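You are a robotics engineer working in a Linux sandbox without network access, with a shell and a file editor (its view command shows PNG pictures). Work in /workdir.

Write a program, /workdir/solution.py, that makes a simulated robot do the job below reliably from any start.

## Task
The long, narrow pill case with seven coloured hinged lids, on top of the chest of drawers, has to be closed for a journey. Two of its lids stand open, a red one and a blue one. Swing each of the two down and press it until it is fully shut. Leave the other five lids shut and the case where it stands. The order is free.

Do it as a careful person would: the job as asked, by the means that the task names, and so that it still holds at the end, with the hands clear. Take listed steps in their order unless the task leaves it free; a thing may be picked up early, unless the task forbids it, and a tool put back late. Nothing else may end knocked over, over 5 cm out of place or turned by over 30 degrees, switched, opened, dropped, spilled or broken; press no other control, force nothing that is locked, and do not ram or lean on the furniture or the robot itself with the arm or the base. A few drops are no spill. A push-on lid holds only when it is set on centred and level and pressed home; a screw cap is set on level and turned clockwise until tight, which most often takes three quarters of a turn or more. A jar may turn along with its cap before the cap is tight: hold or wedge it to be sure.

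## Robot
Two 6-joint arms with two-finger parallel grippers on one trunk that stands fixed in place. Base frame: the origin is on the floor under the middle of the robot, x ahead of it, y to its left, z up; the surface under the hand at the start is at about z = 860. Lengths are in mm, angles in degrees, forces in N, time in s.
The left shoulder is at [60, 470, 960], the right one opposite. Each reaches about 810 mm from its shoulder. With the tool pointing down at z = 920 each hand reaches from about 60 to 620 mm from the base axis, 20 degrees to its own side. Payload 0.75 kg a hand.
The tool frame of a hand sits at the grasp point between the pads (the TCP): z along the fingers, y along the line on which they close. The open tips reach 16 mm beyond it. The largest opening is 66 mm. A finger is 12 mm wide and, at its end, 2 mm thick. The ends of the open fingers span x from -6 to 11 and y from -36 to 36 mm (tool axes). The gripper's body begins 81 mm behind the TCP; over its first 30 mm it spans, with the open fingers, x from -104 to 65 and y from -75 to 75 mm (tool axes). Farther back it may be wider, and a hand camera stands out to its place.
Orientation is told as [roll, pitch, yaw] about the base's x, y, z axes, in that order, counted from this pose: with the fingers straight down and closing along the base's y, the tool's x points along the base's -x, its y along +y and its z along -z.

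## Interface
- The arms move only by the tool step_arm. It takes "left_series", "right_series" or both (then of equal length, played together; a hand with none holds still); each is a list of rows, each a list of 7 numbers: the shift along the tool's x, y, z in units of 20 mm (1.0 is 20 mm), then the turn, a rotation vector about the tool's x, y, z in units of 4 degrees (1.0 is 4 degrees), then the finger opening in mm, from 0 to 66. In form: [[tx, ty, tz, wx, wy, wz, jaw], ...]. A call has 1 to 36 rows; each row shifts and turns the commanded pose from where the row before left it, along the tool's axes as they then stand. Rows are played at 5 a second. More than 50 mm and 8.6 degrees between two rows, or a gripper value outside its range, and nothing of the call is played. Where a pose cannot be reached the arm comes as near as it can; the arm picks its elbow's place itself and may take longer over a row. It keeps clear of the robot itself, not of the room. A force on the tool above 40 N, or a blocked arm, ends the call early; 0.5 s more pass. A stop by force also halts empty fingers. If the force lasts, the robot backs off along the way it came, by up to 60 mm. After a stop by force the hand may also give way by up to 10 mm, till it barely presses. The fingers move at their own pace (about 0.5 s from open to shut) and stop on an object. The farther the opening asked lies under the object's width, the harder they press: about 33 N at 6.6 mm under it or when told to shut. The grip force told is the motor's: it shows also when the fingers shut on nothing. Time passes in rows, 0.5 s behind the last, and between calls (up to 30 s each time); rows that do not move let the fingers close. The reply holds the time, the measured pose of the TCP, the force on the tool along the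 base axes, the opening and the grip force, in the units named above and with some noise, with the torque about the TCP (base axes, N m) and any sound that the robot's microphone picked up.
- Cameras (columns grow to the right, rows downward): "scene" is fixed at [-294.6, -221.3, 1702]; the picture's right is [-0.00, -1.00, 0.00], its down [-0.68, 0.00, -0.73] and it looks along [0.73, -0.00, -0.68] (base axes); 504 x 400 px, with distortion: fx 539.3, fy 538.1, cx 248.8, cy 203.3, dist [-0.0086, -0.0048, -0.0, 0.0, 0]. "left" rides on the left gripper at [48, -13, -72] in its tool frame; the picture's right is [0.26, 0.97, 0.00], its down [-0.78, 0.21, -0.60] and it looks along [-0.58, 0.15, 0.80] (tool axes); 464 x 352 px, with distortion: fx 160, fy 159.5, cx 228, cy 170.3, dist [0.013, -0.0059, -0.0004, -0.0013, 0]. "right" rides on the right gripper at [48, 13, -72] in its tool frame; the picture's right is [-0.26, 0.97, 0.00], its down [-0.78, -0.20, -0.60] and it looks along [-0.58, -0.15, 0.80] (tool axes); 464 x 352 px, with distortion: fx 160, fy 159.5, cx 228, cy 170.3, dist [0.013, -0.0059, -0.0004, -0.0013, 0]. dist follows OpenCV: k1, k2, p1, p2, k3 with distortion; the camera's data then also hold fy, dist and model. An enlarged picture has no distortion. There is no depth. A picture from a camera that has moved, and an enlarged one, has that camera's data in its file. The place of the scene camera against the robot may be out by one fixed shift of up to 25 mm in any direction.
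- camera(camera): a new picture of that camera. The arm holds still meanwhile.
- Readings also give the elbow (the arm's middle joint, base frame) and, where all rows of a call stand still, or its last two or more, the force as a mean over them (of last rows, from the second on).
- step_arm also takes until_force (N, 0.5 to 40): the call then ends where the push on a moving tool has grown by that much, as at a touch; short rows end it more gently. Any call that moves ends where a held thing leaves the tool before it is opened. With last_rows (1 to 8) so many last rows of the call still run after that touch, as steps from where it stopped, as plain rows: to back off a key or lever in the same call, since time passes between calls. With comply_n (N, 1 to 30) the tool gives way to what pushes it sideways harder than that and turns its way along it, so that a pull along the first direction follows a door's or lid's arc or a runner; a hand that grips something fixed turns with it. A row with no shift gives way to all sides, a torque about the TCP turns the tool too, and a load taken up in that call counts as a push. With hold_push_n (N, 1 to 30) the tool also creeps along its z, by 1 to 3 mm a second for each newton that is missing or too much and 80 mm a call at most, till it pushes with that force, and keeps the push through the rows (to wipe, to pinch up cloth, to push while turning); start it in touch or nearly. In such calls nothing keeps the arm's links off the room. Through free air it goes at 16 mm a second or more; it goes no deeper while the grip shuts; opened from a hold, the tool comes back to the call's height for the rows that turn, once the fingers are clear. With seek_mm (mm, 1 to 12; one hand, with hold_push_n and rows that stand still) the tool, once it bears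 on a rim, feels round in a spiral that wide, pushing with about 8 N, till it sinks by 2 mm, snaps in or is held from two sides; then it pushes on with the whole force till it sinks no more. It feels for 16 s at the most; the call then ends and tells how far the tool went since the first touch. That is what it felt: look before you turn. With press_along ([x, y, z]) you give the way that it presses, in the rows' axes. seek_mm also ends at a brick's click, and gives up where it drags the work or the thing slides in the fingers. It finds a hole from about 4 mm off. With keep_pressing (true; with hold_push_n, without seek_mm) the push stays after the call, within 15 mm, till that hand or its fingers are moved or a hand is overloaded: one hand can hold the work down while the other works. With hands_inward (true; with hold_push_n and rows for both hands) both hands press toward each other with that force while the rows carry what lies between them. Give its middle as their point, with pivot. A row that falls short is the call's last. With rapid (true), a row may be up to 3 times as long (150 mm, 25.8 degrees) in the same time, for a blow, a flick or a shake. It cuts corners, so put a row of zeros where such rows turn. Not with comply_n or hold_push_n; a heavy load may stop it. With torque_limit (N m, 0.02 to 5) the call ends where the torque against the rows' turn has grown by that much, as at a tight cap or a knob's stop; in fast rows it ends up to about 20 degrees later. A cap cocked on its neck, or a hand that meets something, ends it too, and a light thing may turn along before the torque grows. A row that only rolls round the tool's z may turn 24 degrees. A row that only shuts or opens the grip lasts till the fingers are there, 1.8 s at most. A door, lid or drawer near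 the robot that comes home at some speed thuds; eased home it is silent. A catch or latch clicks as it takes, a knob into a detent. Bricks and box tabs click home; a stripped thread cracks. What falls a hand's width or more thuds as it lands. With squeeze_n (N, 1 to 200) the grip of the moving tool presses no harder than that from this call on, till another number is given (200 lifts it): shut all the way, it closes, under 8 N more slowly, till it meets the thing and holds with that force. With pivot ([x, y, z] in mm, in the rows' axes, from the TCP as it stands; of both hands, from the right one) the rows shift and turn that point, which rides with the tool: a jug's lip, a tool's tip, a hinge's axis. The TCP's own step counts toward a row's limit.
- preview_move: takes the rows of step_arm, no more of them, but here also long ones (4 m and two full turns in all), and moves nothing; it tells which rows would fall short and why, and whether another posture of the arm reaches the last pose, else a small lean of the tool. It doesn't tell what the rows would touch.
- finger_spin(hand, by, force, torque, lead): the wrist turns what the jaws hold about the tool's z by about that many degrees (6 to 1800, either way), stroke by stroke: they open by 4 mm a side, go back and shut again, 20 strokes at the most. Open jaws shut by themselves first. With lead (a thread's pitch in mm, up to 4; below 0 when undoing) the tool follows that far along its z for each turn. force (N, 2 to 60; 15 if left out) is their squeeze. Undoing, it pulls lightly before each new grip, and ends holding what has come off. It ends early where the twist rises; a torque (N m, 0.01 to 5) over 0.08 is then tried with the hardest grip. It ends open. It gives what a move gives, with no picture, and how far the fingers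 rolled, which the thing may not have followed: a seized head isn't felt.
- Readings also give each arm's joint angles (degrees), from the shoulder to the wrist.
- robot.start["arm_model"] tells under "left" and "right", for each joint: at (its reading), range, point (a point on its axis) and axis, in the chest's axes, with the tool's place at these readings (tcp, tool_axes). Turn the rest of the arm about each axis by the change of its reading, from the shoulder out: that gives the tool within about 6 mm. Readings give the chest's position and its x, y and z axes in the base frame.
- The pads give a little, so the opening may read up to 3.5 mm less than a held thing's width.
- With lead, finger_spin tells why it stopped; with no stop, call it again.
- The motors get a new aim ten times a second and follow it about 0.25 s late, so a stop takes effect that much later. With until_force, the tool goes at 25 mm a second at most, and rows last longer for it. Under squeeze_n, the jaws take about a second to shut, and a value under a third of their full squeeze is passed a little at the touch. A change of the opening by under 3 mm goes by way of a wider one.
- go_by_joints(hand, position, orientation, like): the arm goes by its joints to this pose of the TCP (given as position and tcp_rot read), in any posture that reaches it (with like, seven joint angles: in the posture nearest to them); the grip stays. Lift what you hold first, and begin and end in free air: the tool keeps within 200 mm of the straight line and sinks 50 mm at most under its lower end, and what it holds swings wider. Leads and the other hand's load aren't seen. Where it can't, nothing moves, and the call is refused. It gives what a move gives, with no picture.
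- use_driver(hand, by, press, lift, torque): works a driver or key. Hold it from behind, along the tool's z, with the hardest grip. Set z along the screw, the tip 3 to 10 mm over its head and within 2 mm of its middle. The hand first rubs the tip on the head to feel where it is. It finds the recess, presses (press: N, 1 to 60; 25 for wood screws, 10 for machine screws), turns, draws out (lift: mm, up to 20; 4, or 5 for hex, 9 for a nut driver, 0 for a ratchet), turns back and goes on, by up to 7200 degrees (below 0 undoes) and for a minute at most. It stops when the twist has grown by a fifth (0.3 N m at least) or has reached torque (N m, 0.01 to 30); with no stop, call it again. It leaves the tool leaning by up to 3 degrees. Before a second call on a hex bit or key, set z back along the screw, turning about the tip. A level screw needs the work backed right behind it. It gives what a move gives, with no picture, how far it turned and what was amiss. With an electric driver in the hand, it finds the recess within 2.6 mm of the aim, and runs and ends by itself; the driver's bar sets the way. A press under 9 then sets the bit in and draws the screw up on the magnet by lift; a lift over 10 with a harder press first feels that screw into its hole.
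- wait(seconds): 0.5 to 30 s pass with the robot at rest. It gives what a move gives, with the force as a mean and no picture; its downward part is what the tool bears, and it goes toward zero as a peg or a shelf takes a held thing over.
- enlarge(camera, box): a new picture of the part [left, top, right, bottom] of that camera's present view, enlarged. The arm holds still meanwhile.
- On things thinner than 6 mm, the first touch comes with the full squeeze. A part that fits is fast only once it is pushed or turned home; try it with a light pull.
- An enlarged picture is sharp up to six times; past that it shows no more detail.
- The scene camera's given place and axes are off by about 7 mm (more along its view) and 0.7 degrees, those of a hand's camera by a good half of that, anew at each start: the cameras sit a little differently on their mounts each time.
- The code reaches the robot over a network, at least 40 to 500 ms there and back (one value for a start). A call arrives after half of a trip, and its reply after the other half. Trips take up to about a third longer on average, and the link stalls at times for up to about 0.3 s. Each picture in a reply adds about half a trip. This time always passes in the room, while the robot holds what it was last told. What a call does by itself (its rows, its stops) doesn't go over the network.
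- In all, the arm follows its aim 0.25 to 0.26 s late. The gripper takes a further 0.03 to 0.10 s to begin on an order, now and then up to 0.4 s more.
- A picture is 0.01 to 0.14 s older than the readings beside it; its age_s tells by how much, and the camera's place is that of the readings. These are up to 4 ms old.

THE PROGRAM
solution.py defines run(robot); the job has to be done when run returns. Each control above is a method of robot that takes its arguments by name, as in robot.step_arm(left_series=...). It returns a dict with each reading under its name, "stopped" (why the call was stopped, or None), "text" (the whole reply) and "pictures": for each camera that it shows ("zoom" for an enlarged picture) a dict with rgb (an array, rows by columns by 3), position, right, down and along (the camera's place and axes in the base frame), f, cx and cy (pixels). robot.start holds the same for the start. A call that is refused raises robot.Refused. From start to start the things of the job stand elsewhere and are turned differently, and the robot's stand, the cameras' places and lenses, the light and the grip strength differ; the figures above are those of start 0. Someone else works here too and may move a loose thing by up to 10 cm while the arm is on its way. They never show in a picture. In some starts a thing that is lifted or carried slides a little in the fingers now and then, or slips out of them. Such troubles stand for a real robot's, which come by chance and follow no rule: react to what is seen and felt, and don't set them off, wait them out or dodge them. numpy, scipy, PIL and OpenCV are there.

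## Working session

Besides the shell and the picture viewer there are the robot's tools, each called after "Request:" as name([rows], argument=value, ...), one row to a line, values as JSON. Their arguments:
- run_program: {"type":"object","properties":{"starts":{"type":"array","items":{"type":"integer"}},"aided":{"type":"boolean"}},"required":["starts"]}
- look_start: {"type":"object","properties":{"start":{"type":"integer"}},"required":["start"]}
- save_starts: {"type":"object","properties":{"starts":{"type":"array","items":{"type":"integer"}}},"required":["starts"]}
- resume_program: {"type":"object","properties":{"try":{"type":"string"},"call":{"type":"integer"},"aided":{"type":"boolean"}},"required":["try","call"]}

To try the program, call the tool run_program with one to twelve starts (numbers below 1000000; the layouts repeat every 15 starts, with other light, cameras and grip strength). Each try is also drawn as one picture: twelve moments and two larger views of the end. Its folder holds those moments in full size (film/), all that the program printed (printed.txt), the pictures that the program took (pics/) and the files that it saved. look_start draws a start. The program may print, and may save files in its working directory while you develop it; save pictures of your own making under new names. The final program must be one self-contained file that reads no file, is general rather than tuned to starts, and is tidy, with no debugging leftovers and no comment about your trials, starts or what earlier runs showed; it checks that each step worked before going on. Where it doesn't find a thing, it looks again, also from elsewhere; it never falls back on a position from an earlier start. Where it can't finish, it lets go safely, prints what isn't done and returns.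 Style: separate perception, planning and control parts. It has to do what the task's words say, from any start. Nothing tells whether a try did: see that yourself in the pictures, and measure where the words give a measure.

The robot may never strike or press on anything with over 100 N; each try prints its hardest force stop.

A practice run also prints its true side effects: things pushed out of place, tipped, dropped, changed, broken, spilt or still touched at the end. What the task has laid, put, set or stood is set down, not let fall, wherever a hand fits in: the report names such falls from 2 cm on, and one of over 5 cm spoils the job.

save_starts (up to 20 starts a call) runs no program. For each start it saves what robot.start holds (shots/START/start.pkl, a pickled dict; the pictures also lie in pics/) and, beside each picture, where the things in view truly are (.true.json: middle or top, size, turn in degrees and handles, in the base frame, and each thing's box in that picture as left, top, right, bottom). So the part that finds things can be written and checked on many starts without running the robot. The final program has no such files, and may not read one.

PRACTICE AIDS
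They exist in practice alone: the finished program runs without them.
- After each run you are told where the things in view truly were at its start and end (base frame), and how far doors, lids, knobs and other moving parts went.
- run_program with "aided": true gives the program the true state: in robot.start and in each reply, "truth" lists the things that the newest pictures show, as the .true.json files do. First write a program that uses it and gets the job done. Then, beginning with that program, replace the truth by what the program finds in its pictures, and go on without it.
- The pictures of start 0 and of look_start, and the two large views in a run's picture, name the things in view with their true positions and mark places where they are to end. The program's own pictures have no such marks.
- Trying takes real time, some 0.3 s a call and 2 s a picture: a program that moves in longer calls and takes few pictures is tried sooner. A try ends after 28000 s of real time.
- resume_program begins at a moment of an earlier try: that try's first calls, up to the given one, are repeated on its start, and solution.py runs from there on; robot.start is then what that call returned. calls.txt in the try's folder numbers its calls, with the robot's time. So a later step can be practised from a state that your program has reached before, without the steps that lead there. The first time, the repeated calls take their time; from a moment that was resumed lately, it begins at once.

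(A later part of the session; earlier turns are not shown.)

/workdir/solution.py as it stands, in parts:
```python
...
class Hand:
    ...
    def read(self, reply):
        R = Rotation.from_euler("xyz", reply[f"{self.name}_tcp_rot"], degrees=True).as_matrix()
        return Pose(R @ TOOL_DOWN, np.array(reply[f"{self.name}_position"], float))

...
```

Request:
run_program(starts=[100005,200015,300007,400013,500019,600010,700016,800023])

```text
start 100005: the program ran to its end; ended at 210 s after 113 calls; force stops 0; side effects: none; picture: runs/016_start100005/film.png
truly, at the start (base frame, mm): Monday lid middle [422.0, -130.0, 904.0], turned to 110.0 degrees (shut 0.0, open 125.0); Friday lid middle [488.0, -211.0, 904.0], turned to 110.0 degrees (shut 0.0, open 125.0); mug middle [460.0, 30.0, 907.0], turned -70.0 degrees; teacup middle [440.0, -380.0, 891.0], turned -110.0 degrees; milk jug middle [490.0, -530.0, 910.0], turned -170.0 degrees; Monday tablet middle [399.0, -149.0, 866.0], turned -42.0 degrees; lid middle [620.0, -360.0, 1070.0], turned -90.0 degrees; Tuesday lid middle [415.0, -169.0, 884.0], turned to -0.0 degrees (shut 0.0, open 125.0); teaspoon middle [400.0, 200.0, 867.0], turned 100.0 degrees; Wednesday lid middle [432.0, -190.0, 884.0], turned to -0.0 degrees (shut 0.0, open 125.0); Sunday lid middle [498.0, -270.0, 884.0], turned to -0.0 degrees (shut 0.0, open 125.0); water bottle middle [620.0, -360.0, 966.0], turned -90.0 degrees; Thursday lid middle [448.0, -210.0, 884.0], turned to -0.0 degrees (shut 0.0, open 125.0); Saturday lid middle [481.0, -250.0, 884.0], turned to -0.0 degrees (shut 0.0, open 125.0); pill box middle [449.0, -209.0, 871.0], turned -51.0 degrees; Friday tablet middle [466.0, -229.0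, 866.0], turned -42.0 degrees
truly, at the end (base frame, mm): Monday lid middle [399.0, -149.0, 884.0], turned to -0.0 degrees (shut 0.0, open 125.0); Friday lid middle [465.0, -230.0, 884.0], turned to -0.0 degrees (shut 0.0, open 125.0); teacup middle [440.0, -380.0, 891.0], turned -110.0 degrees; milk jug middle [490.0, -530.0, 910.0], turned -170.0 degrees; teaspoon middle [400.0, 200.0, 867.0], turned 100.0 degrees; lid middle [620.0, -360.0, 1070.0], turned -90.0 degrees; Saturday lid middle [481.0, -250.0, 884.0], turned to -0.0 degrees (shut 0.0, open 125.0); Sunday lid middle [498.0, -270.0, 884.0], turned to -0.0 degrees (shut 0.0, open 125.0); Thursday lid middle [448.0, -210.0, 884.0], turned to -0.0 degrees (shut 0.0, open 125.0); Wednesday lid middle [432.0, -190.0, 884.0], turned to -0.0 degrees (shut 0.0, open 125.0); Tuesday lid middle [415.0, -169.0, 884.0], turned to -0.0 degrees (shut 0.0, open 125.0); pill box middle [449.0, -209.0, 871.0], turned -51.0 degrees; kettle middle [590.0, 267.0, 974.0], turned -90.0 degrees; water bottle middle [620.0, -360.0, 966.0], turned -90.0 degrees
truly, parts that move: Monday lid turns from 0 (shut) to 125 (open) degrees: 110 at the start, -0 to 110 on the way, -0 at the end; Friday lid turns from 0 (shut) to 125 (open) degrees: 110 at the start, -0 to 110.1 on the way, -0 at the end; Tuesday lid turns from 0 (shut) to 125 (open) degrees: -0 at the start, -0 to -0 on the way, -0 at the end; Wednesday lid turns from 0 (shut) to 125 (open) degrees: -0 at the start, -0 to -0 on the way, -0 at the end; Sunday lid turns from 0 (shut) to 125 (open) degrees: -0 at the start, -0 to -0 on the way, -0 at the end; Thursday lid turns from 0 (shut) to 125 (open) degrees: -0 at the start, -0 to -0 on the way, -0 at the end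; Saturday lid turns from 0 (shut) to 125 (open) degrees: -0 at the start, -0 to -0 on the way, -0 at the end; kettle lid turns from 0 (shut) to 82 (open) degrees: -0 at the start, -0 to -0 on the way, -0 at the end
Done: the red and the blue lid are shut.

start 200015: the program ran to its end; ended at 194 s after 106 calls; force stops 0; side effects: none; picture: runs/016_start200015/film.png
truly, at the start (base frame, mm): Monday lid middle [403.0, -175.0, 904.0], turned to 110.0 degrees (shut 0.0, open 125.0); Friday lid middle [507.0, -167.0, 904.0], turned to 110.0 degrees (shut 0.0, open 125.0); mug middle [410.0, 80.0, 907.0], turned -70.0 degrees; teacup middle [390.0, -330.0, 891.0], turned -110.0 degrees; Tuesday lid middle [431.0, -203.0, 884.0], turned to -0.0 degrees (shut 0.0, open 125.0); lid middle [570.0, -310.0, 1070.0], turned -90.0 degrees; Wednesday lid middle [457.0, -201.0, 884.0], turned to -0.0 degrees (shut 0.0, open 125.0); Thursday lid middle [483.0, -199.0, 884.0], turned to -0.0 degrees (shut 0.0, open 125.0); pill box middle [483.0, -198.0, 871.0], turned 5.0 degrees; mug middle [580.0, 30.0, 907.0], turned -120.0 degrees; teaspoon middle [350.0, 250.0, 867.0], turned 100.0 degrees; top chest drawer middle [445.0, 0.0, 731.0], slid to 0.0 (shut 0.0, open 343.0); milk jug middle [440.0, -480.0, 910.0], turned -170.0 degrees; water bottle middle [570.0, -310.0, 966.0], turned -90.0 degrees; Saturday lid middle [535.0, -195.0, 884.0], turned to -0.0 degrees (shut 0.0, open 125.0); Sunday lid middle [561.0, -193.0, 884.0], turned to -0.0 degrees (shut 0.0, open 125.0)
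truly, at the end (base frame, mm): Monday lid middle [406.0, -205.0, 884.0], turned to -0.0 degrees (shut 0.0, open 125.0); Friday lid middle [509.0, -197.0, 884.0], turned to -0.0 degrees (shut 0.0, open 125.0); teacup middle [390.0, -330.0, 891.0], turned -110.0 degrees; milk jug middle [440.0, -480.0, 910.0], turned -170.0 degrees; teaspoon middle [350.0, 250.0, 867.0], turned 100.0 degrees; kettle switch middle [443.0, 293.0, 898.0], turned to 0.0 degrees (shut 0.0, open 14.0); lid middle [570.0, -310.0, 1070.0], turned -90.0 degrees; kettle middle [540.0, 317.0, 974.0], turned -90.0 degrees; Tuesday lid middle [432.0, -203.0, 884.0], turned to -0.0 degrees (shut 0.0, open 125.0); water bottle middle [570.0, -310.0, 966.0], turned -90.0 degrees; Wednesday lid middle [458.0, -201.0, 884.0], turned to -0.0 degrees (shut 0.0, open 125.0); kettle base middle [540.0, 348.0, 871.0], turned -90.0 degrees; Thursday lid middle [483.0, -199.0, 884.0], turned to -0.0 degrees (shut 0.0, open 125.0); pill box middle [483.0, -198.0, 871.0], turned 5.0 degrees; mug middle [410.0, 80.0, 907.0], turned -70.0 degrees; Saturday lid middle [535.0, -195.0, 884.0], turned to -0.0 degrees (shut 0.0, open 125.0)
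truly, parts that move: Monday lid turns from 0 (shut) to 125 (open) degrees: 110 at the start, -0 to 110 on the way, -0 at the end; Friday lid turns from 0 (shut) to 125 (open) degrees: 110 at the start, -0 to 110.1 on the way, -0 at the end; Tuesday lid turns from 0 (shut) to 125 (open) degrees: -0 at the start, -0 to -0 on the way, -0 at the end; Wednesday lid turns from 0 (shut) to 125 (open) degrees: -0 at the start, -0 to -0 on the way, -0 at the end; Thursday lid turns from 0 (shut) to 125 (open) degrees: -0 at the start, -0 to -0 on the way, -0 at the end; top chest drawer slides from 0 (shut) to 343 (open) mm: 0 at the start, 0 to 0 on the way, 0 at the end; Saturday lid turns from 0 (shut) to 125 (open) degrees: -0 at the start, -0 to -0 on the way, -0 at the end; Sunday lid turns from 0 (shut) to 125 (open) degrees: -0 at the start, -0 to -0 on the way, -0 at the end
Done: the red and the blue lid are shut.

start 300007: the program ran to its end; ended at 198 s after 104 calls; force stops 0; side effects: none; picture: runs/016_start300007/film.png
truly, at the start (base frame, mm): Monday lid middle [291.0, -79.0, 904.0], turned to 110.0 degrees (shut 0.0, open 125.0); Friday lid middle [395.0, -73.0, 904.0], turned to 110.0 degrees (shut 0.0, open 125.0); mug middle [410.0, 130.0, 907.0], turned -70.0 degrees; Thursday lid middle [371.0, -105.0, 884.0], turned to -0.0 degrees (shut 0.0, open 125.0); Wednesday lid middle [345.0, -106.0, 884.0], turned to -0.0 degrees (shut 0.0, open 125.0); Tuesday lid middle [319.0, -108.0, 884.0], turned to -0.0 degrees (shut 0.0, open 125.0); Saturday lid middle [423.0, -102.0, 884.0], turned to -0.0 degrees (shut 0.0, open 125.0); pill box middle [371.0, -104.0, 871.0], turned 3.0 degrees; Friday tablet middle [397.0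, -103.0, 866.0], turned 11.0 degrees; Sunday lid middle [449.0, -101.0, 884.0], turned to -0.0 degrees (shut 0.0, open 125.0); Monday tablet middle [293.0, -108.0, 866.0], turned 11.0 degrees; mug middle [580.0, 80.0, 907.0], turned -120.0 degrees; lid middle [570.0, -260.0, 1070.0], turned -90.0 degrees; teacup middle [390.0, -280.0, 891.0], turned -110.0 degrees; teaspoon middle [350.0, 300.0, 867.0], turned 100.0 degrees; top chest drawer middle [445.0, 50.0, 731.0], slid to 0.0 (shut 0.0, open 343.0)
truly, at the end (base frame, mm): Monday lid middle [293.0, -109.0, 884.0], turned to -0.0 degrees (shut 0.0, open 125.0); Friday lid middle [397.0, -104.0, 884.0], turned to -0.0 degrees (shut 0.0, open 125.0); milk jug middle [440.0, -430.0, 910.0], turned -170.0 degrees; teaspoon middle [350.0, 300.0, 867.0], turned 100.0 degrees; teacup middle [390.0, -280.0, 891.0], turned -110.0 degrees; lid middle [570.0, -260.0, 1070.0], turned -90.0 degrees; mug middle [410.0, 130.0, 907.0], turned -70.0 degrees; water bottle middle [570.0, -260.0, 966.0], turned -90.0 degrees; Tuesday lid middle [319.0, -108.0, 884.0], turned to -0.0 degrees (shut 0.0, open 125.0); Wednesday lid middle [345.0, -106.0, 884.0], turned to -0.0 degrees (shut 0.0, open 125.0); Thursday lid middle [371.0, -105.0, 884.0], turned to -0.0 degrees (shut 0.0, open 125.0); pill box middle [371.0, -104.0, 871.0], turned 3.0 degrees
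truly, parts that move: Monday lid turns from 0 (shut) to 125 (open) degrees: 110 at the start, -0 to 110 on the way, -0 at the end; Friday lid turns from 0 (shut) to 125 (open) degrees: 110 at the start, -0 to 110.1 on the way, -0 at the end; Thursday lid turns from 0 (shut) to 125 (open) degrees: -0 at the start, -0 to -0 on the way, -0 at the end; Wednesday lid turns from 0 (shut) to 125 (open) degrees: -0 at the start, -0 to -0 on the way, -0 at the end; Tuesday lid turns from 0 (shut) to 125 (open) degrees: -0 at the start, -0 to -0 on the way, -0 at the end; Saturday lid turns from 0 (shut) to 125 (open) degrees: -0 at the start, -0 to -0 on the way, -0 at the end; Sunday lid turns from 0 (shut) to 125 (open) degrees: -0 at the start, -0 to -0 on the way, -0 at the end; top chest drawer slides from 0 (shut) to 343 (open) mm: 0 at the start, 0 to 0 on the way, 0 at the end
Done: the red and the blue lid are shut.

start 400013: the program ran to its end; ended at 187 s after 116 calls; force stops 0; side effects: none; picture: runs/016_start400013/film.png
truly, at the start (base frame, mm): Monday lid middle [416.0, -81.0, 904.0], turned to 110.0 degrees (shut 0.0, open 125.0); Friday lid middle [518.0, -100.0, 904.0], turned to 110.0 degrees (shut 0.0, open 125.0); teacup middle [390.0, -280.0, 891.0], turned -110.0 degrees; lid middle [570.0, -260.0, 1070.0], turned -90.0 degrees; Tuesday lid middle [436.0, -115.0, 884.0], turned to -0.0 degrees (shut 0.0, open 125.0); Wednesday lid middle [461.0, -120.0, 884.0], turned to -0.0 degrees (shut 0.0, open 125.0); Monday tablet middle [410.0, -110.0, 866.0], turned -2.0 degrees; Thursday lid middle [487.0, -125.0, 884.0], turned to -0.0 degrees (shut 0.0, open 125.0); mug middle [410.0, 130.0, 907.0], turned -70.0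 degrees; water bottle middle [570.0, -260.0, 966.0], turned -90.0 degrees; pill box middle [487.0, -124.0, 871.0], turned -11.0 degrees; Friday tablet middle [513.0, -129.0, 866.0], turned -2.0 degrees; milk jug middle [440.0, -430.0, 910.0], turned -170.0 degrees; Saturday lid middle [538.0, -134.0, 884.0], turned to -0.0 degrees (shut 0.0, open 125.0); Sunday lid middle [564.0, -139.0, 884.0], turned to -0.0 degrees (shut 0.0, open 125.0); lid middle [640.0, -100.0, 967.0], turned -90.0 degrees
truly, at the end (base frame, mm): Monday lid middle [410.0, -111.0, 884.0], turned to -0.0 degrees (shut 0.0, open 125.0); Friday lid middle [512.0, -130.0, 884.0], turned to -0.0 degrees (shut 0.0, open 125.0); milk jug middle [440.0, -430.0, 910.0], turned -170.0 degrees; teaspoon middle [350.0, 300.0, 867.0], turned 100.0 degrees; kettle switch middle [443.0, 343.0, 898.0], turned to 0.0 degrees (shut 0.0, open 14.0); teacup middle [390.0, -280.0, 891.0], turned -110.0 degrees; kettle middle [540.0, 367.0, 974.0], turned -90.0 degrees; lid middle [570.0, -260.0, 1070.0], turned -90.0 degrees; kettle base middle [540.0, 398.0, 871.0], turned -90.0 degrees; mug middle [410.0, 130.0, 907.0], turned -70.0 degrees; water bottle middle [570.0, -260.0, 966.0], turned -90.0 degrees; Tuesday lid middle [436.0, -116.0, 884.0], turned to -0.0 degrees (shut 0.0, open 125.0)
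truly, parts that move: Monday lid turns from 0 (shut) to 125 (open) degrees: 110 at the start, -0 to 110 on the way, -0 at the end; Friday lid turns from 0 (shut) to 125 (open) degrees: 110 at the start, -0 to 110.1 on the way, -0 at the end; Tuesday lid turns from 0 (shut) to 125 (open) degrees: -0 at the start, -0 to -0 on the way, -0 at the end; Wednesday lid turns from 0 (shut) to 125 (open) degrees: -0 at the start, -0 to -0 on the way, -0 at the end; Thursday lid turns from 0 (shut) to 125 (open) degrees: -0 at the start, -0 to -0 on the way, -0 at the end; Saturday lid turns from 0 (shut) to 125 (open) degrees: -0 at the start, -0 to -0 on the way, -0 at the end; Sunday lid turns from 0 (shut) to 125 (open) degrees: -0 at the start, -0 to -0 on the way, -0 at the end; kettle switch turns from 0 (shut) to 14 (open) degrees: 0 at the start, 0 to 0 on the way, 0 at the end
Done: the red and the blue lid are shut.

start 500019: the program ran to its end; ended at 192 s after 113 calls; force stops 0; side effects: none; picture: runs/016_start500019/film.png
truly, at the start (base frame, mm): Monday lid middle [321.0, -35.0, 904.0], turned to 110.0 degrees (shut 0.0, open 125.0); Friday lid middle [423.0, -17.0, 904.0], turned to 110.0 degrees (shut 0.0, open 125.0); mug middle [410.0, 80.0, 907.0], turned -70.0 degrees; teacup middle [390.0, -330.0, 891.0], turned -110.0 degrees; Wednesday lid middle [378.0, -56.0, 884.0], turned to -0.0 degrees (shut 0.0, open 125.0); Tuesday lid middle [352.0, -60.0, 884.0], turned to -0.0 degrees (shut 0.0, open 125.0); Thursday lid middle [403.0, -51.0, 884.0], turned to -0.0 degrees (shut 0.0, open 125.0); pill box middle [403.0, -50.0, 871.0], turned 10.0 degrees; lid middle [570.0, -310.0, 1070.0], turned -90.0 degrees;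 Saturday lid middle [454.0, -42.0, 884.0], turned to -0.0 degrees (shut 0.0, open 125.0); Monday tablet middle [326.0, -64.0, 866.0], turned 18.0 degrees; Friday tablet middle [429.0, -45.0, 866.0], turned 18.0 degrees; Sunday lid middle [480.0, -37.0, 884.0], turned to -0.0 degrees (shut 0.0, open 125.0); water bottle middle [570.0, -310.0, 966.0], turned -90.0 degrees; teaspoon middle [350.0, 250.0, 867.0], turned 100.0 degrees; mug middle [580.0, 30.0, 907.0], turned -120.0 degrees
truly, at the end (base frame, mm): Monday lid middle [327.0, -65.0, 884.0], turned to -0.0 degrees (shut 0.0, open 125.0); Friday lid middle [429.0, -46.0, 884.0], turned to -0.0 degrees (shut 0.0, open 125.0); teacup middle [390.0, -330.0, 891.0], turned -110.0 degrees; kettle lid middle [541.0, 345.0, 1075.0], turned to -0.0 degrees (shut 0.0, open 82.0); milk jug middle [440.0, -480.0, 910.0], turned -170.0 degrees; teaspoon middle [350.0, 250.0, 867.0], turned 100.0 degrees; kettle switch middle [443.0, 293.0, 898.0], turned to 0.0 degrees (shut 0.0, open 14.0); lid middle [570.0, -310.0, 1070.0], turned -90.0 degrees; kettle middle [540.0, 317.0, 974.0], turned -90.0 degrees; water bottle middle [570.0, -310.0, 966.0], turned -90.0 degrees; kettle base middle [540.0, 348.0, 871.0], turned -90.0 degrees; mug middle [410.0, 80.0, 907.0], turned -70.0 degrees; jar candle middle [630.0, -460.0, 905.0], turned -100.0 degrees
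truly, parts that move: Monday lid turns from 0 (shut) to 125 (open) degrees: 110 at the start, -0 to 110 on the way, -0 at the end; Friday lid turns from 0 (shut) to 125 (open) degrees: 110 at the start, -0 to 110.1 on the way, -0 at the end; Wednesday lid turns from 0 (shut) to 125 (open) degrees: -0 at the start, -0 to -0 on the way, -0 at the end; Tuesday lid turns from 0 (shut) to 125 (open) degrees: -0 at the start, -0 to -0 on the way, -0 at the end; Thursday lid turns from 0 (shut) to 125 (open) degrees: -0 at the start, -0 to -0 on the way, -0 at the end; Saturday lid turns from 0 (shut) to 125 (open) degrees: -0 at the start, -0 to -0 on the way, -0 at the end; Sunday lid turns from 0 (shut) to 125 (open) degrees: -0 at the start, -0 to -0 on the way, -0 at the end; kettle switch turns from 0 (shut) to 14 (open) degrees: 0 at the start, 0 to 0 on the way, 0 at the end
Done: the red and the blue lid are shut.

start 600010: the program ran to its end; ended at 259 s after 119 calls; force stops 0; side effects: none; picture: runs/016_start600010/film.png
truly, at the start (base frame, mm): Monday lid middle [478.0, -109.0, 904.0], turned to 110.0 degrees (shut 0.0, open 125.0); Friday lid middle [374.0, -110.0, 904.0], turned to 110.0 degrees (shut 0.0, open 125.0); mug middle [410.0, 130.0, 907.0], turned -70.0 degrees; teacup middle [390.0, -280.0, 891.0], turned -110.0 degrees; Saturday lid middle [348.0, -80.0, 884.0], turned to -0.0 degrees (shut 0.0, open 125.0); Thursday lid middle [400.0, -80.0, 884.0], turned to -0.0 degrees (shut 0.0, open 125.0); Sunday lid middle [322.0, -81.0, 884.0], turned to -0.0 degrees (shut 0.0, open 125.0); Wednesday lid middle [426.0, -80.0, 884.0], turned to -0.0 degrees (shut 0.0, open 125.0); Friday tablet middle [374.0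, -81.0, 866.0], turned -171.0 degrees; pill box middle [400.0, -81.0, 871.0], turned -179.0 degrees; Tuesday lid middle [452.0, -79.0, 884.0], turned to -0.0 degrees (shut 0.0, open 125.0); lid middle [570.0, -260.0, 1070.0], turned -90.0 degrees; water bottle middle [570.0, -260.0, 966.0], turned -90.0 degrees; Monday tablet middle [478.0, -80.0, 866.0], turned -171.0 degrees; mug middle [580.0, 80.0, 907.0], turned -120.0 degrees; milk jug middle [440.0, -430.0, 910.0], turned -170.0 degrees
truly, at the end (base frame, mm): Monday lid middle [478.0, -79.0, 884.0], turned to -0.0 degrees (shut 0.0, open 125.0); Friday lid middle [374.0, -80.0, 884.0], turned to -0.0 degrees (shut 0.0, open 125.0); milk jug middle [440.0, -430.0, 910.0], turned -170.0 degrees; teaspoon middle [350.0, 300.0, 867.0], turned 100.0 degrees; teacup middle [390.0, -280.0, 891.0], turned -110.0 degrees; lid middle [570.0, -260.0, 1070.0], turned -90.0 degrees; mug middle [410.0, 130.0, 907.0], turned -70.0 degrees; water bottle middle [570.0, -260.0, 966.0], turned -90.0 degrees; Sunday lid middle [322.0, -80.0, 884.0], turned to -0.0 degrees (shut 0.0, open 125.0); Saturday lid middle [348.0, -80.0, 884.0], turned to -0.0 degrees (shut 0.0, open 125.0)
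truly, parts that move: Monday lid turns from 0 (shut) to 125 (open) degrees: 110 at the start, -0 to 110 on the way, -0 at the end; Friday lid turns from 0 (shut) to 125 (open) degrees: 110 at the start, -0 to 110.1 on the way, -0 at the end; Saturday lid turns from 0 (shut) to 125 (open) degrees: -0 at the start, -0 to -0 on the way, -0 at the end; Thursday lid turns from 0 (shut) to 125 (open) degrees: -0 at the start, -0 to -0 on the way, -0 at the end; Sunday lid turns from 0 (shut) to 125 (open) degrees: -0 at the start, -0 to -0 on the way, -0 at the end; Wednesday lid turns from 0 (shut) to 125 (open) degrees: -0 at the start, -0 to -0 on the way, -0 at the end; Tuesday lid turns from 0 (shut) to 125 (open) degrees: -0 at the start, -0 to -0 on the way, -0 at the end; kettle switch turns from 0 (shut) to 14 (open) degrees: 0 at the start, 0 to 0 on the way, 0 at the end
Done: the red and the blue lid are shut.

start 700016: the program ran to its end; ended at 201 s after 110 calls; force stops 0; side effects: none; picture: runs/016_start700016/film.png
truly, at the start (base frame, mm): Monday lid middle [570.0, -202.0, 904.0], turned to 110.0 degrees (shut 0.0, open 125.0); Friday lid middle [467.0, -197.0, 904.0], turned to 110.0 degrees (shut 0.0, open 125.0); mug middle [410.0, 80.0, 907.0], turned -70.0 degrees; teacup middle [390.0, -330.0, 891.0], turned -110.0 degrees; Sunday lid middle [416.0, -164.0, 884.0], turned to -0.0 degrees (shut 0.0, open 125.0); lid middle [570.0, -310.0, 1070.0], turned -90.0 degrees; Saturday lid middle [442.0, -165.0, 884.0], turned to -0.0 degrees (shut 0.0, open 125.0); mug middle [580.0, 30.0, 907.0], turned -120.0 degrees; Friday tablet middle [468.0, -167.0, 866.0], turned -175.0 degrees; Thursday lid middle [494.0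, -168.0, 884.0], turned to -0.0 degrees (shut 0.0, open 125.0); pill box middle [494.0, -169.0, 871.0], turned 177.0 degrees; water bottle middle [570.0, -310.0, 966.0], turned -90.0 degrees; teaspoon middle [350.0, 250.0, 867.0], turned 100.0 degrees; Wednesday lid middle [520.0, -169.0, 884.0], turned to -0.0 degrees (shut 0.0, open 125.0); Tuesday lid middle [546.0, -171.0, 884.0], turned to -0.0 degrees (shut 0.0, open 125.0); top chest drawer middle [445.0, 0.0, 731.0], slid to 0.0 (shut 0.0, open 343.0)
truly, at the end (base frame, mm): Monday lid middle [571.0, -171.0, 884.0], turned to -0.0 degrees (shut 0.0, open 125.0); Friday lid middle [467.0, -166.0, 884.0], turned to -0.0 degrees (shut 0.0, open 125.0); teacup middle [390.0, -330.0, 891.0], turned -110.0 degrees; milk jug middle [440.0, -480.0, 910.0], turned -170.0 degrees; lid middle [570.0, -310.0, 1070.0], turned -90.0 degrees; water bottle middle [570.0, -310.0, 966.0], turned -90.0 degrees; Sunday lid middle [415.0, -164.0, 884.0], turned to -0.0 degrees (shut 0.0, open 125.0); Saturday lid middle [441.0, -165.0, 884.0], turned to -0.0 degrees (shut 0.0, open 125.0); Thursday lid middle [493.0, -167.0, 884.0], turned to -0.0 degrees (shut 0.0, open 125.0); mug middle [410.0, 80.0, 907.0], turned -70.0 degrees
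truly, parts that move: Monday lid turns from 0 (shut) to 125 (open) degrees: 110 at the start, -0 to 110 on the way, -0 at the end; Friday lid turns from 0 (shut) to 125 (open) degrees: 110 at the start, -0 to 110.1 on the way, -0 at the end; Sunday lid turns from 0 (shut) to 125 (open) degrees: -0 at the start, -0 to -0 on the way, -0 at the end; Saturday lid turns from 0 (shut) to 125 (open) degrees: -0 at the start, -0 to -0 on the way, -0 at the end; Thursday lid turns from 0 (shut) to 125 (open) degrees: -0 at the start, -0 to -0 on the way, -0 at the end; Wednesday lid turns from 0 (shut) to 125 (open) degrees: -0 at the start, -0 to -0 on the way, -0 at the end; Tuesday lid turns from 0 (shut) to 125 (open) degrees: -0 at the start, -0 to -0 on the way, -0 at the end; top chest drawer slides from 0 (shut) to 343 (open) mm: 0 at the start, 0 to 0 on the way, 0 at the end
Done: the red and the blue lid are shut.

start 800023: the program ran to its end; ended at 215 s after 111 calls; force stops 0; side effects: none; picture: runs/016_start800023/film.png
truly, at the start (base frame, mm): Monday lid middle [498.0, -89.0, 904.0], turned to 110.0 degrees (shut 0.0, open 125.0); Friday lid middle [424.0, -163.0, 904.0], turned to 110.0 degrees (shut 0.0, open 125.0); mug middle [410.0, 80.0, 907.0], turned -70.0 degrees; Sunday lid middle [366.0, -179.0, 884.0], turned to -0.0 degrees (shut 0.0, open 125.0); Saturday lid middle [385.0, -160.0, 884.0], turned to -0.0 degrees (shut 0.0, open 125.0); teacup middle [390.0, -330.0, 891.0], turned -110.0 degrees; Thursday lid middle [421.0, -123.0, 884.0], turned to -0.0 degrees (shut 0.0, open 125.0); Friday tablet middle [404.0, -142.0, 866.0], turned -127.0 degrees; lid middle [570.0, -310.0, 1070.0], turned -90.0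 degrees; teaspoon middle [350.0, 250.0, 867.0], turned 100.0 degrees; Wednesday lid middle [440.0, -105.0, 884.0], turned to -0.0 degrees (shut 0.0, open 125.0); Tuesday lid middle [458.0, -86.0, 884.0], turned to -0.0 degrees (shut 0.0, open 125.0); pill box middle [422.0, -124.0, 871.0], turned -135.0 degrees; Monday tablet middle [477.0, -68.0, 866.0], turned -127.0 degrees; water bottle middle [570.0, -310.0, 966.0], turned -90.0 degrees; mug middle [580.0, 30.0, 907.0], turned -120.0 degrees
truly, at the end (base frame, mm): Monday lid middle [476.0, -67.0, 884.0], turned to -0.0 degrees (shut 0.0, open 125.0); Friday lid middle [403.0, -141.0, 884.0], turned to -0.0 degrees (shut 0.0, open 125.0); teacup middle [390.0, -330.0, 891.0], turned -110.0 degrees; milk jug middle [440.0, -480.0, 910.0], turned -170.0 degrees; teaspoon middle [350.0, 250.0, 867.0], turned 100.0 degrees; lid middle [570.0, -310.0, 1070.0], turned -90.0 degrees; kettle middle [540.0, 317.0, 974.0], turned -90.0 degrees; Sunday lid middle [367.0, -178.0, 884.0], turned to -0.0 degrees (shut 0.0, open 125.0); water bottle middle [570.0, -310.0, 966.0], turned -90.0 degrees; Saturday lid middle [385.0, -159.0, 884.0], turned to -0.0 degrees (shut 0.0, open 125.0); kettle base middle [540.0, 348.0, 871.0], turned -90.0 degrees; Thursday lid middle [421.0, -122.0, 884.0], turned to -0.0 degrees (shut 0.0, open 125.0); mug middle [410.0, 80.0, 907.0], turned -70.0 degrees; pill box middle [422.0, -123.0, 871.0], turned -135.0 degrees; jar candle middle [630.0, -460.0, 905.0], turned -100.0 degrees
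truly, parts that move: Monday lid turns from 0 (shut) to 125 (open) degrees: 110 at the start, -0 to 110 on the way, -0 at the end; Friday lid turns from 0 (shut) to 125 (open) degrees: 110 at the start, -0 to 110.1 on the way, -0 at the end; Sunday lid turns from 0 (shut) to 125 (open) degrees: -0 at the start, -0 to -0 on the way, -0 at the end; Saturday lid turns from 0 (shut) to 125 (open) degrees: -0 at the start, -0 to -0 on the way, -0 at the end; Thursday lid turns from 0 (shut) to 125 (open) degrees: -0 at the start, -0 to -0 on the way, -0 at the end; Wednesday lid turns from 0 (shut) to 125 (open) degrees: -0 at the start, -0 to -0 on the way, -0 at the end; Tuesday lid turns from 0 (shut) to 125 (open) degrees: -0 at the start, -0 to -0 on the way, -0 at the end; kettle lid turns from 0 (shut) to 82 (open) degrees: -0 at the start, -0 to -0 on the way, -0 at the end
Done: the red and the blue lid are shut.
```

```bash
cd /workdir && md5sum solution.py && python3 -c "import ast;ast.parse(open('solution.py').read());print('parses')" && wc -l solution.py && grep -nE "open\(|pickle|truth|imwrite|np\.load|np\.save" solution.py | head
```

```text
c89475e8ab1834b26f16d16a1168164a  solution.py
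parses
1471 solution.py
419:    def shows_open(self, lid):
1401:        if sighting.shows_open(lid):
1459:            if sighting and sighting.shows_open(lid):
```

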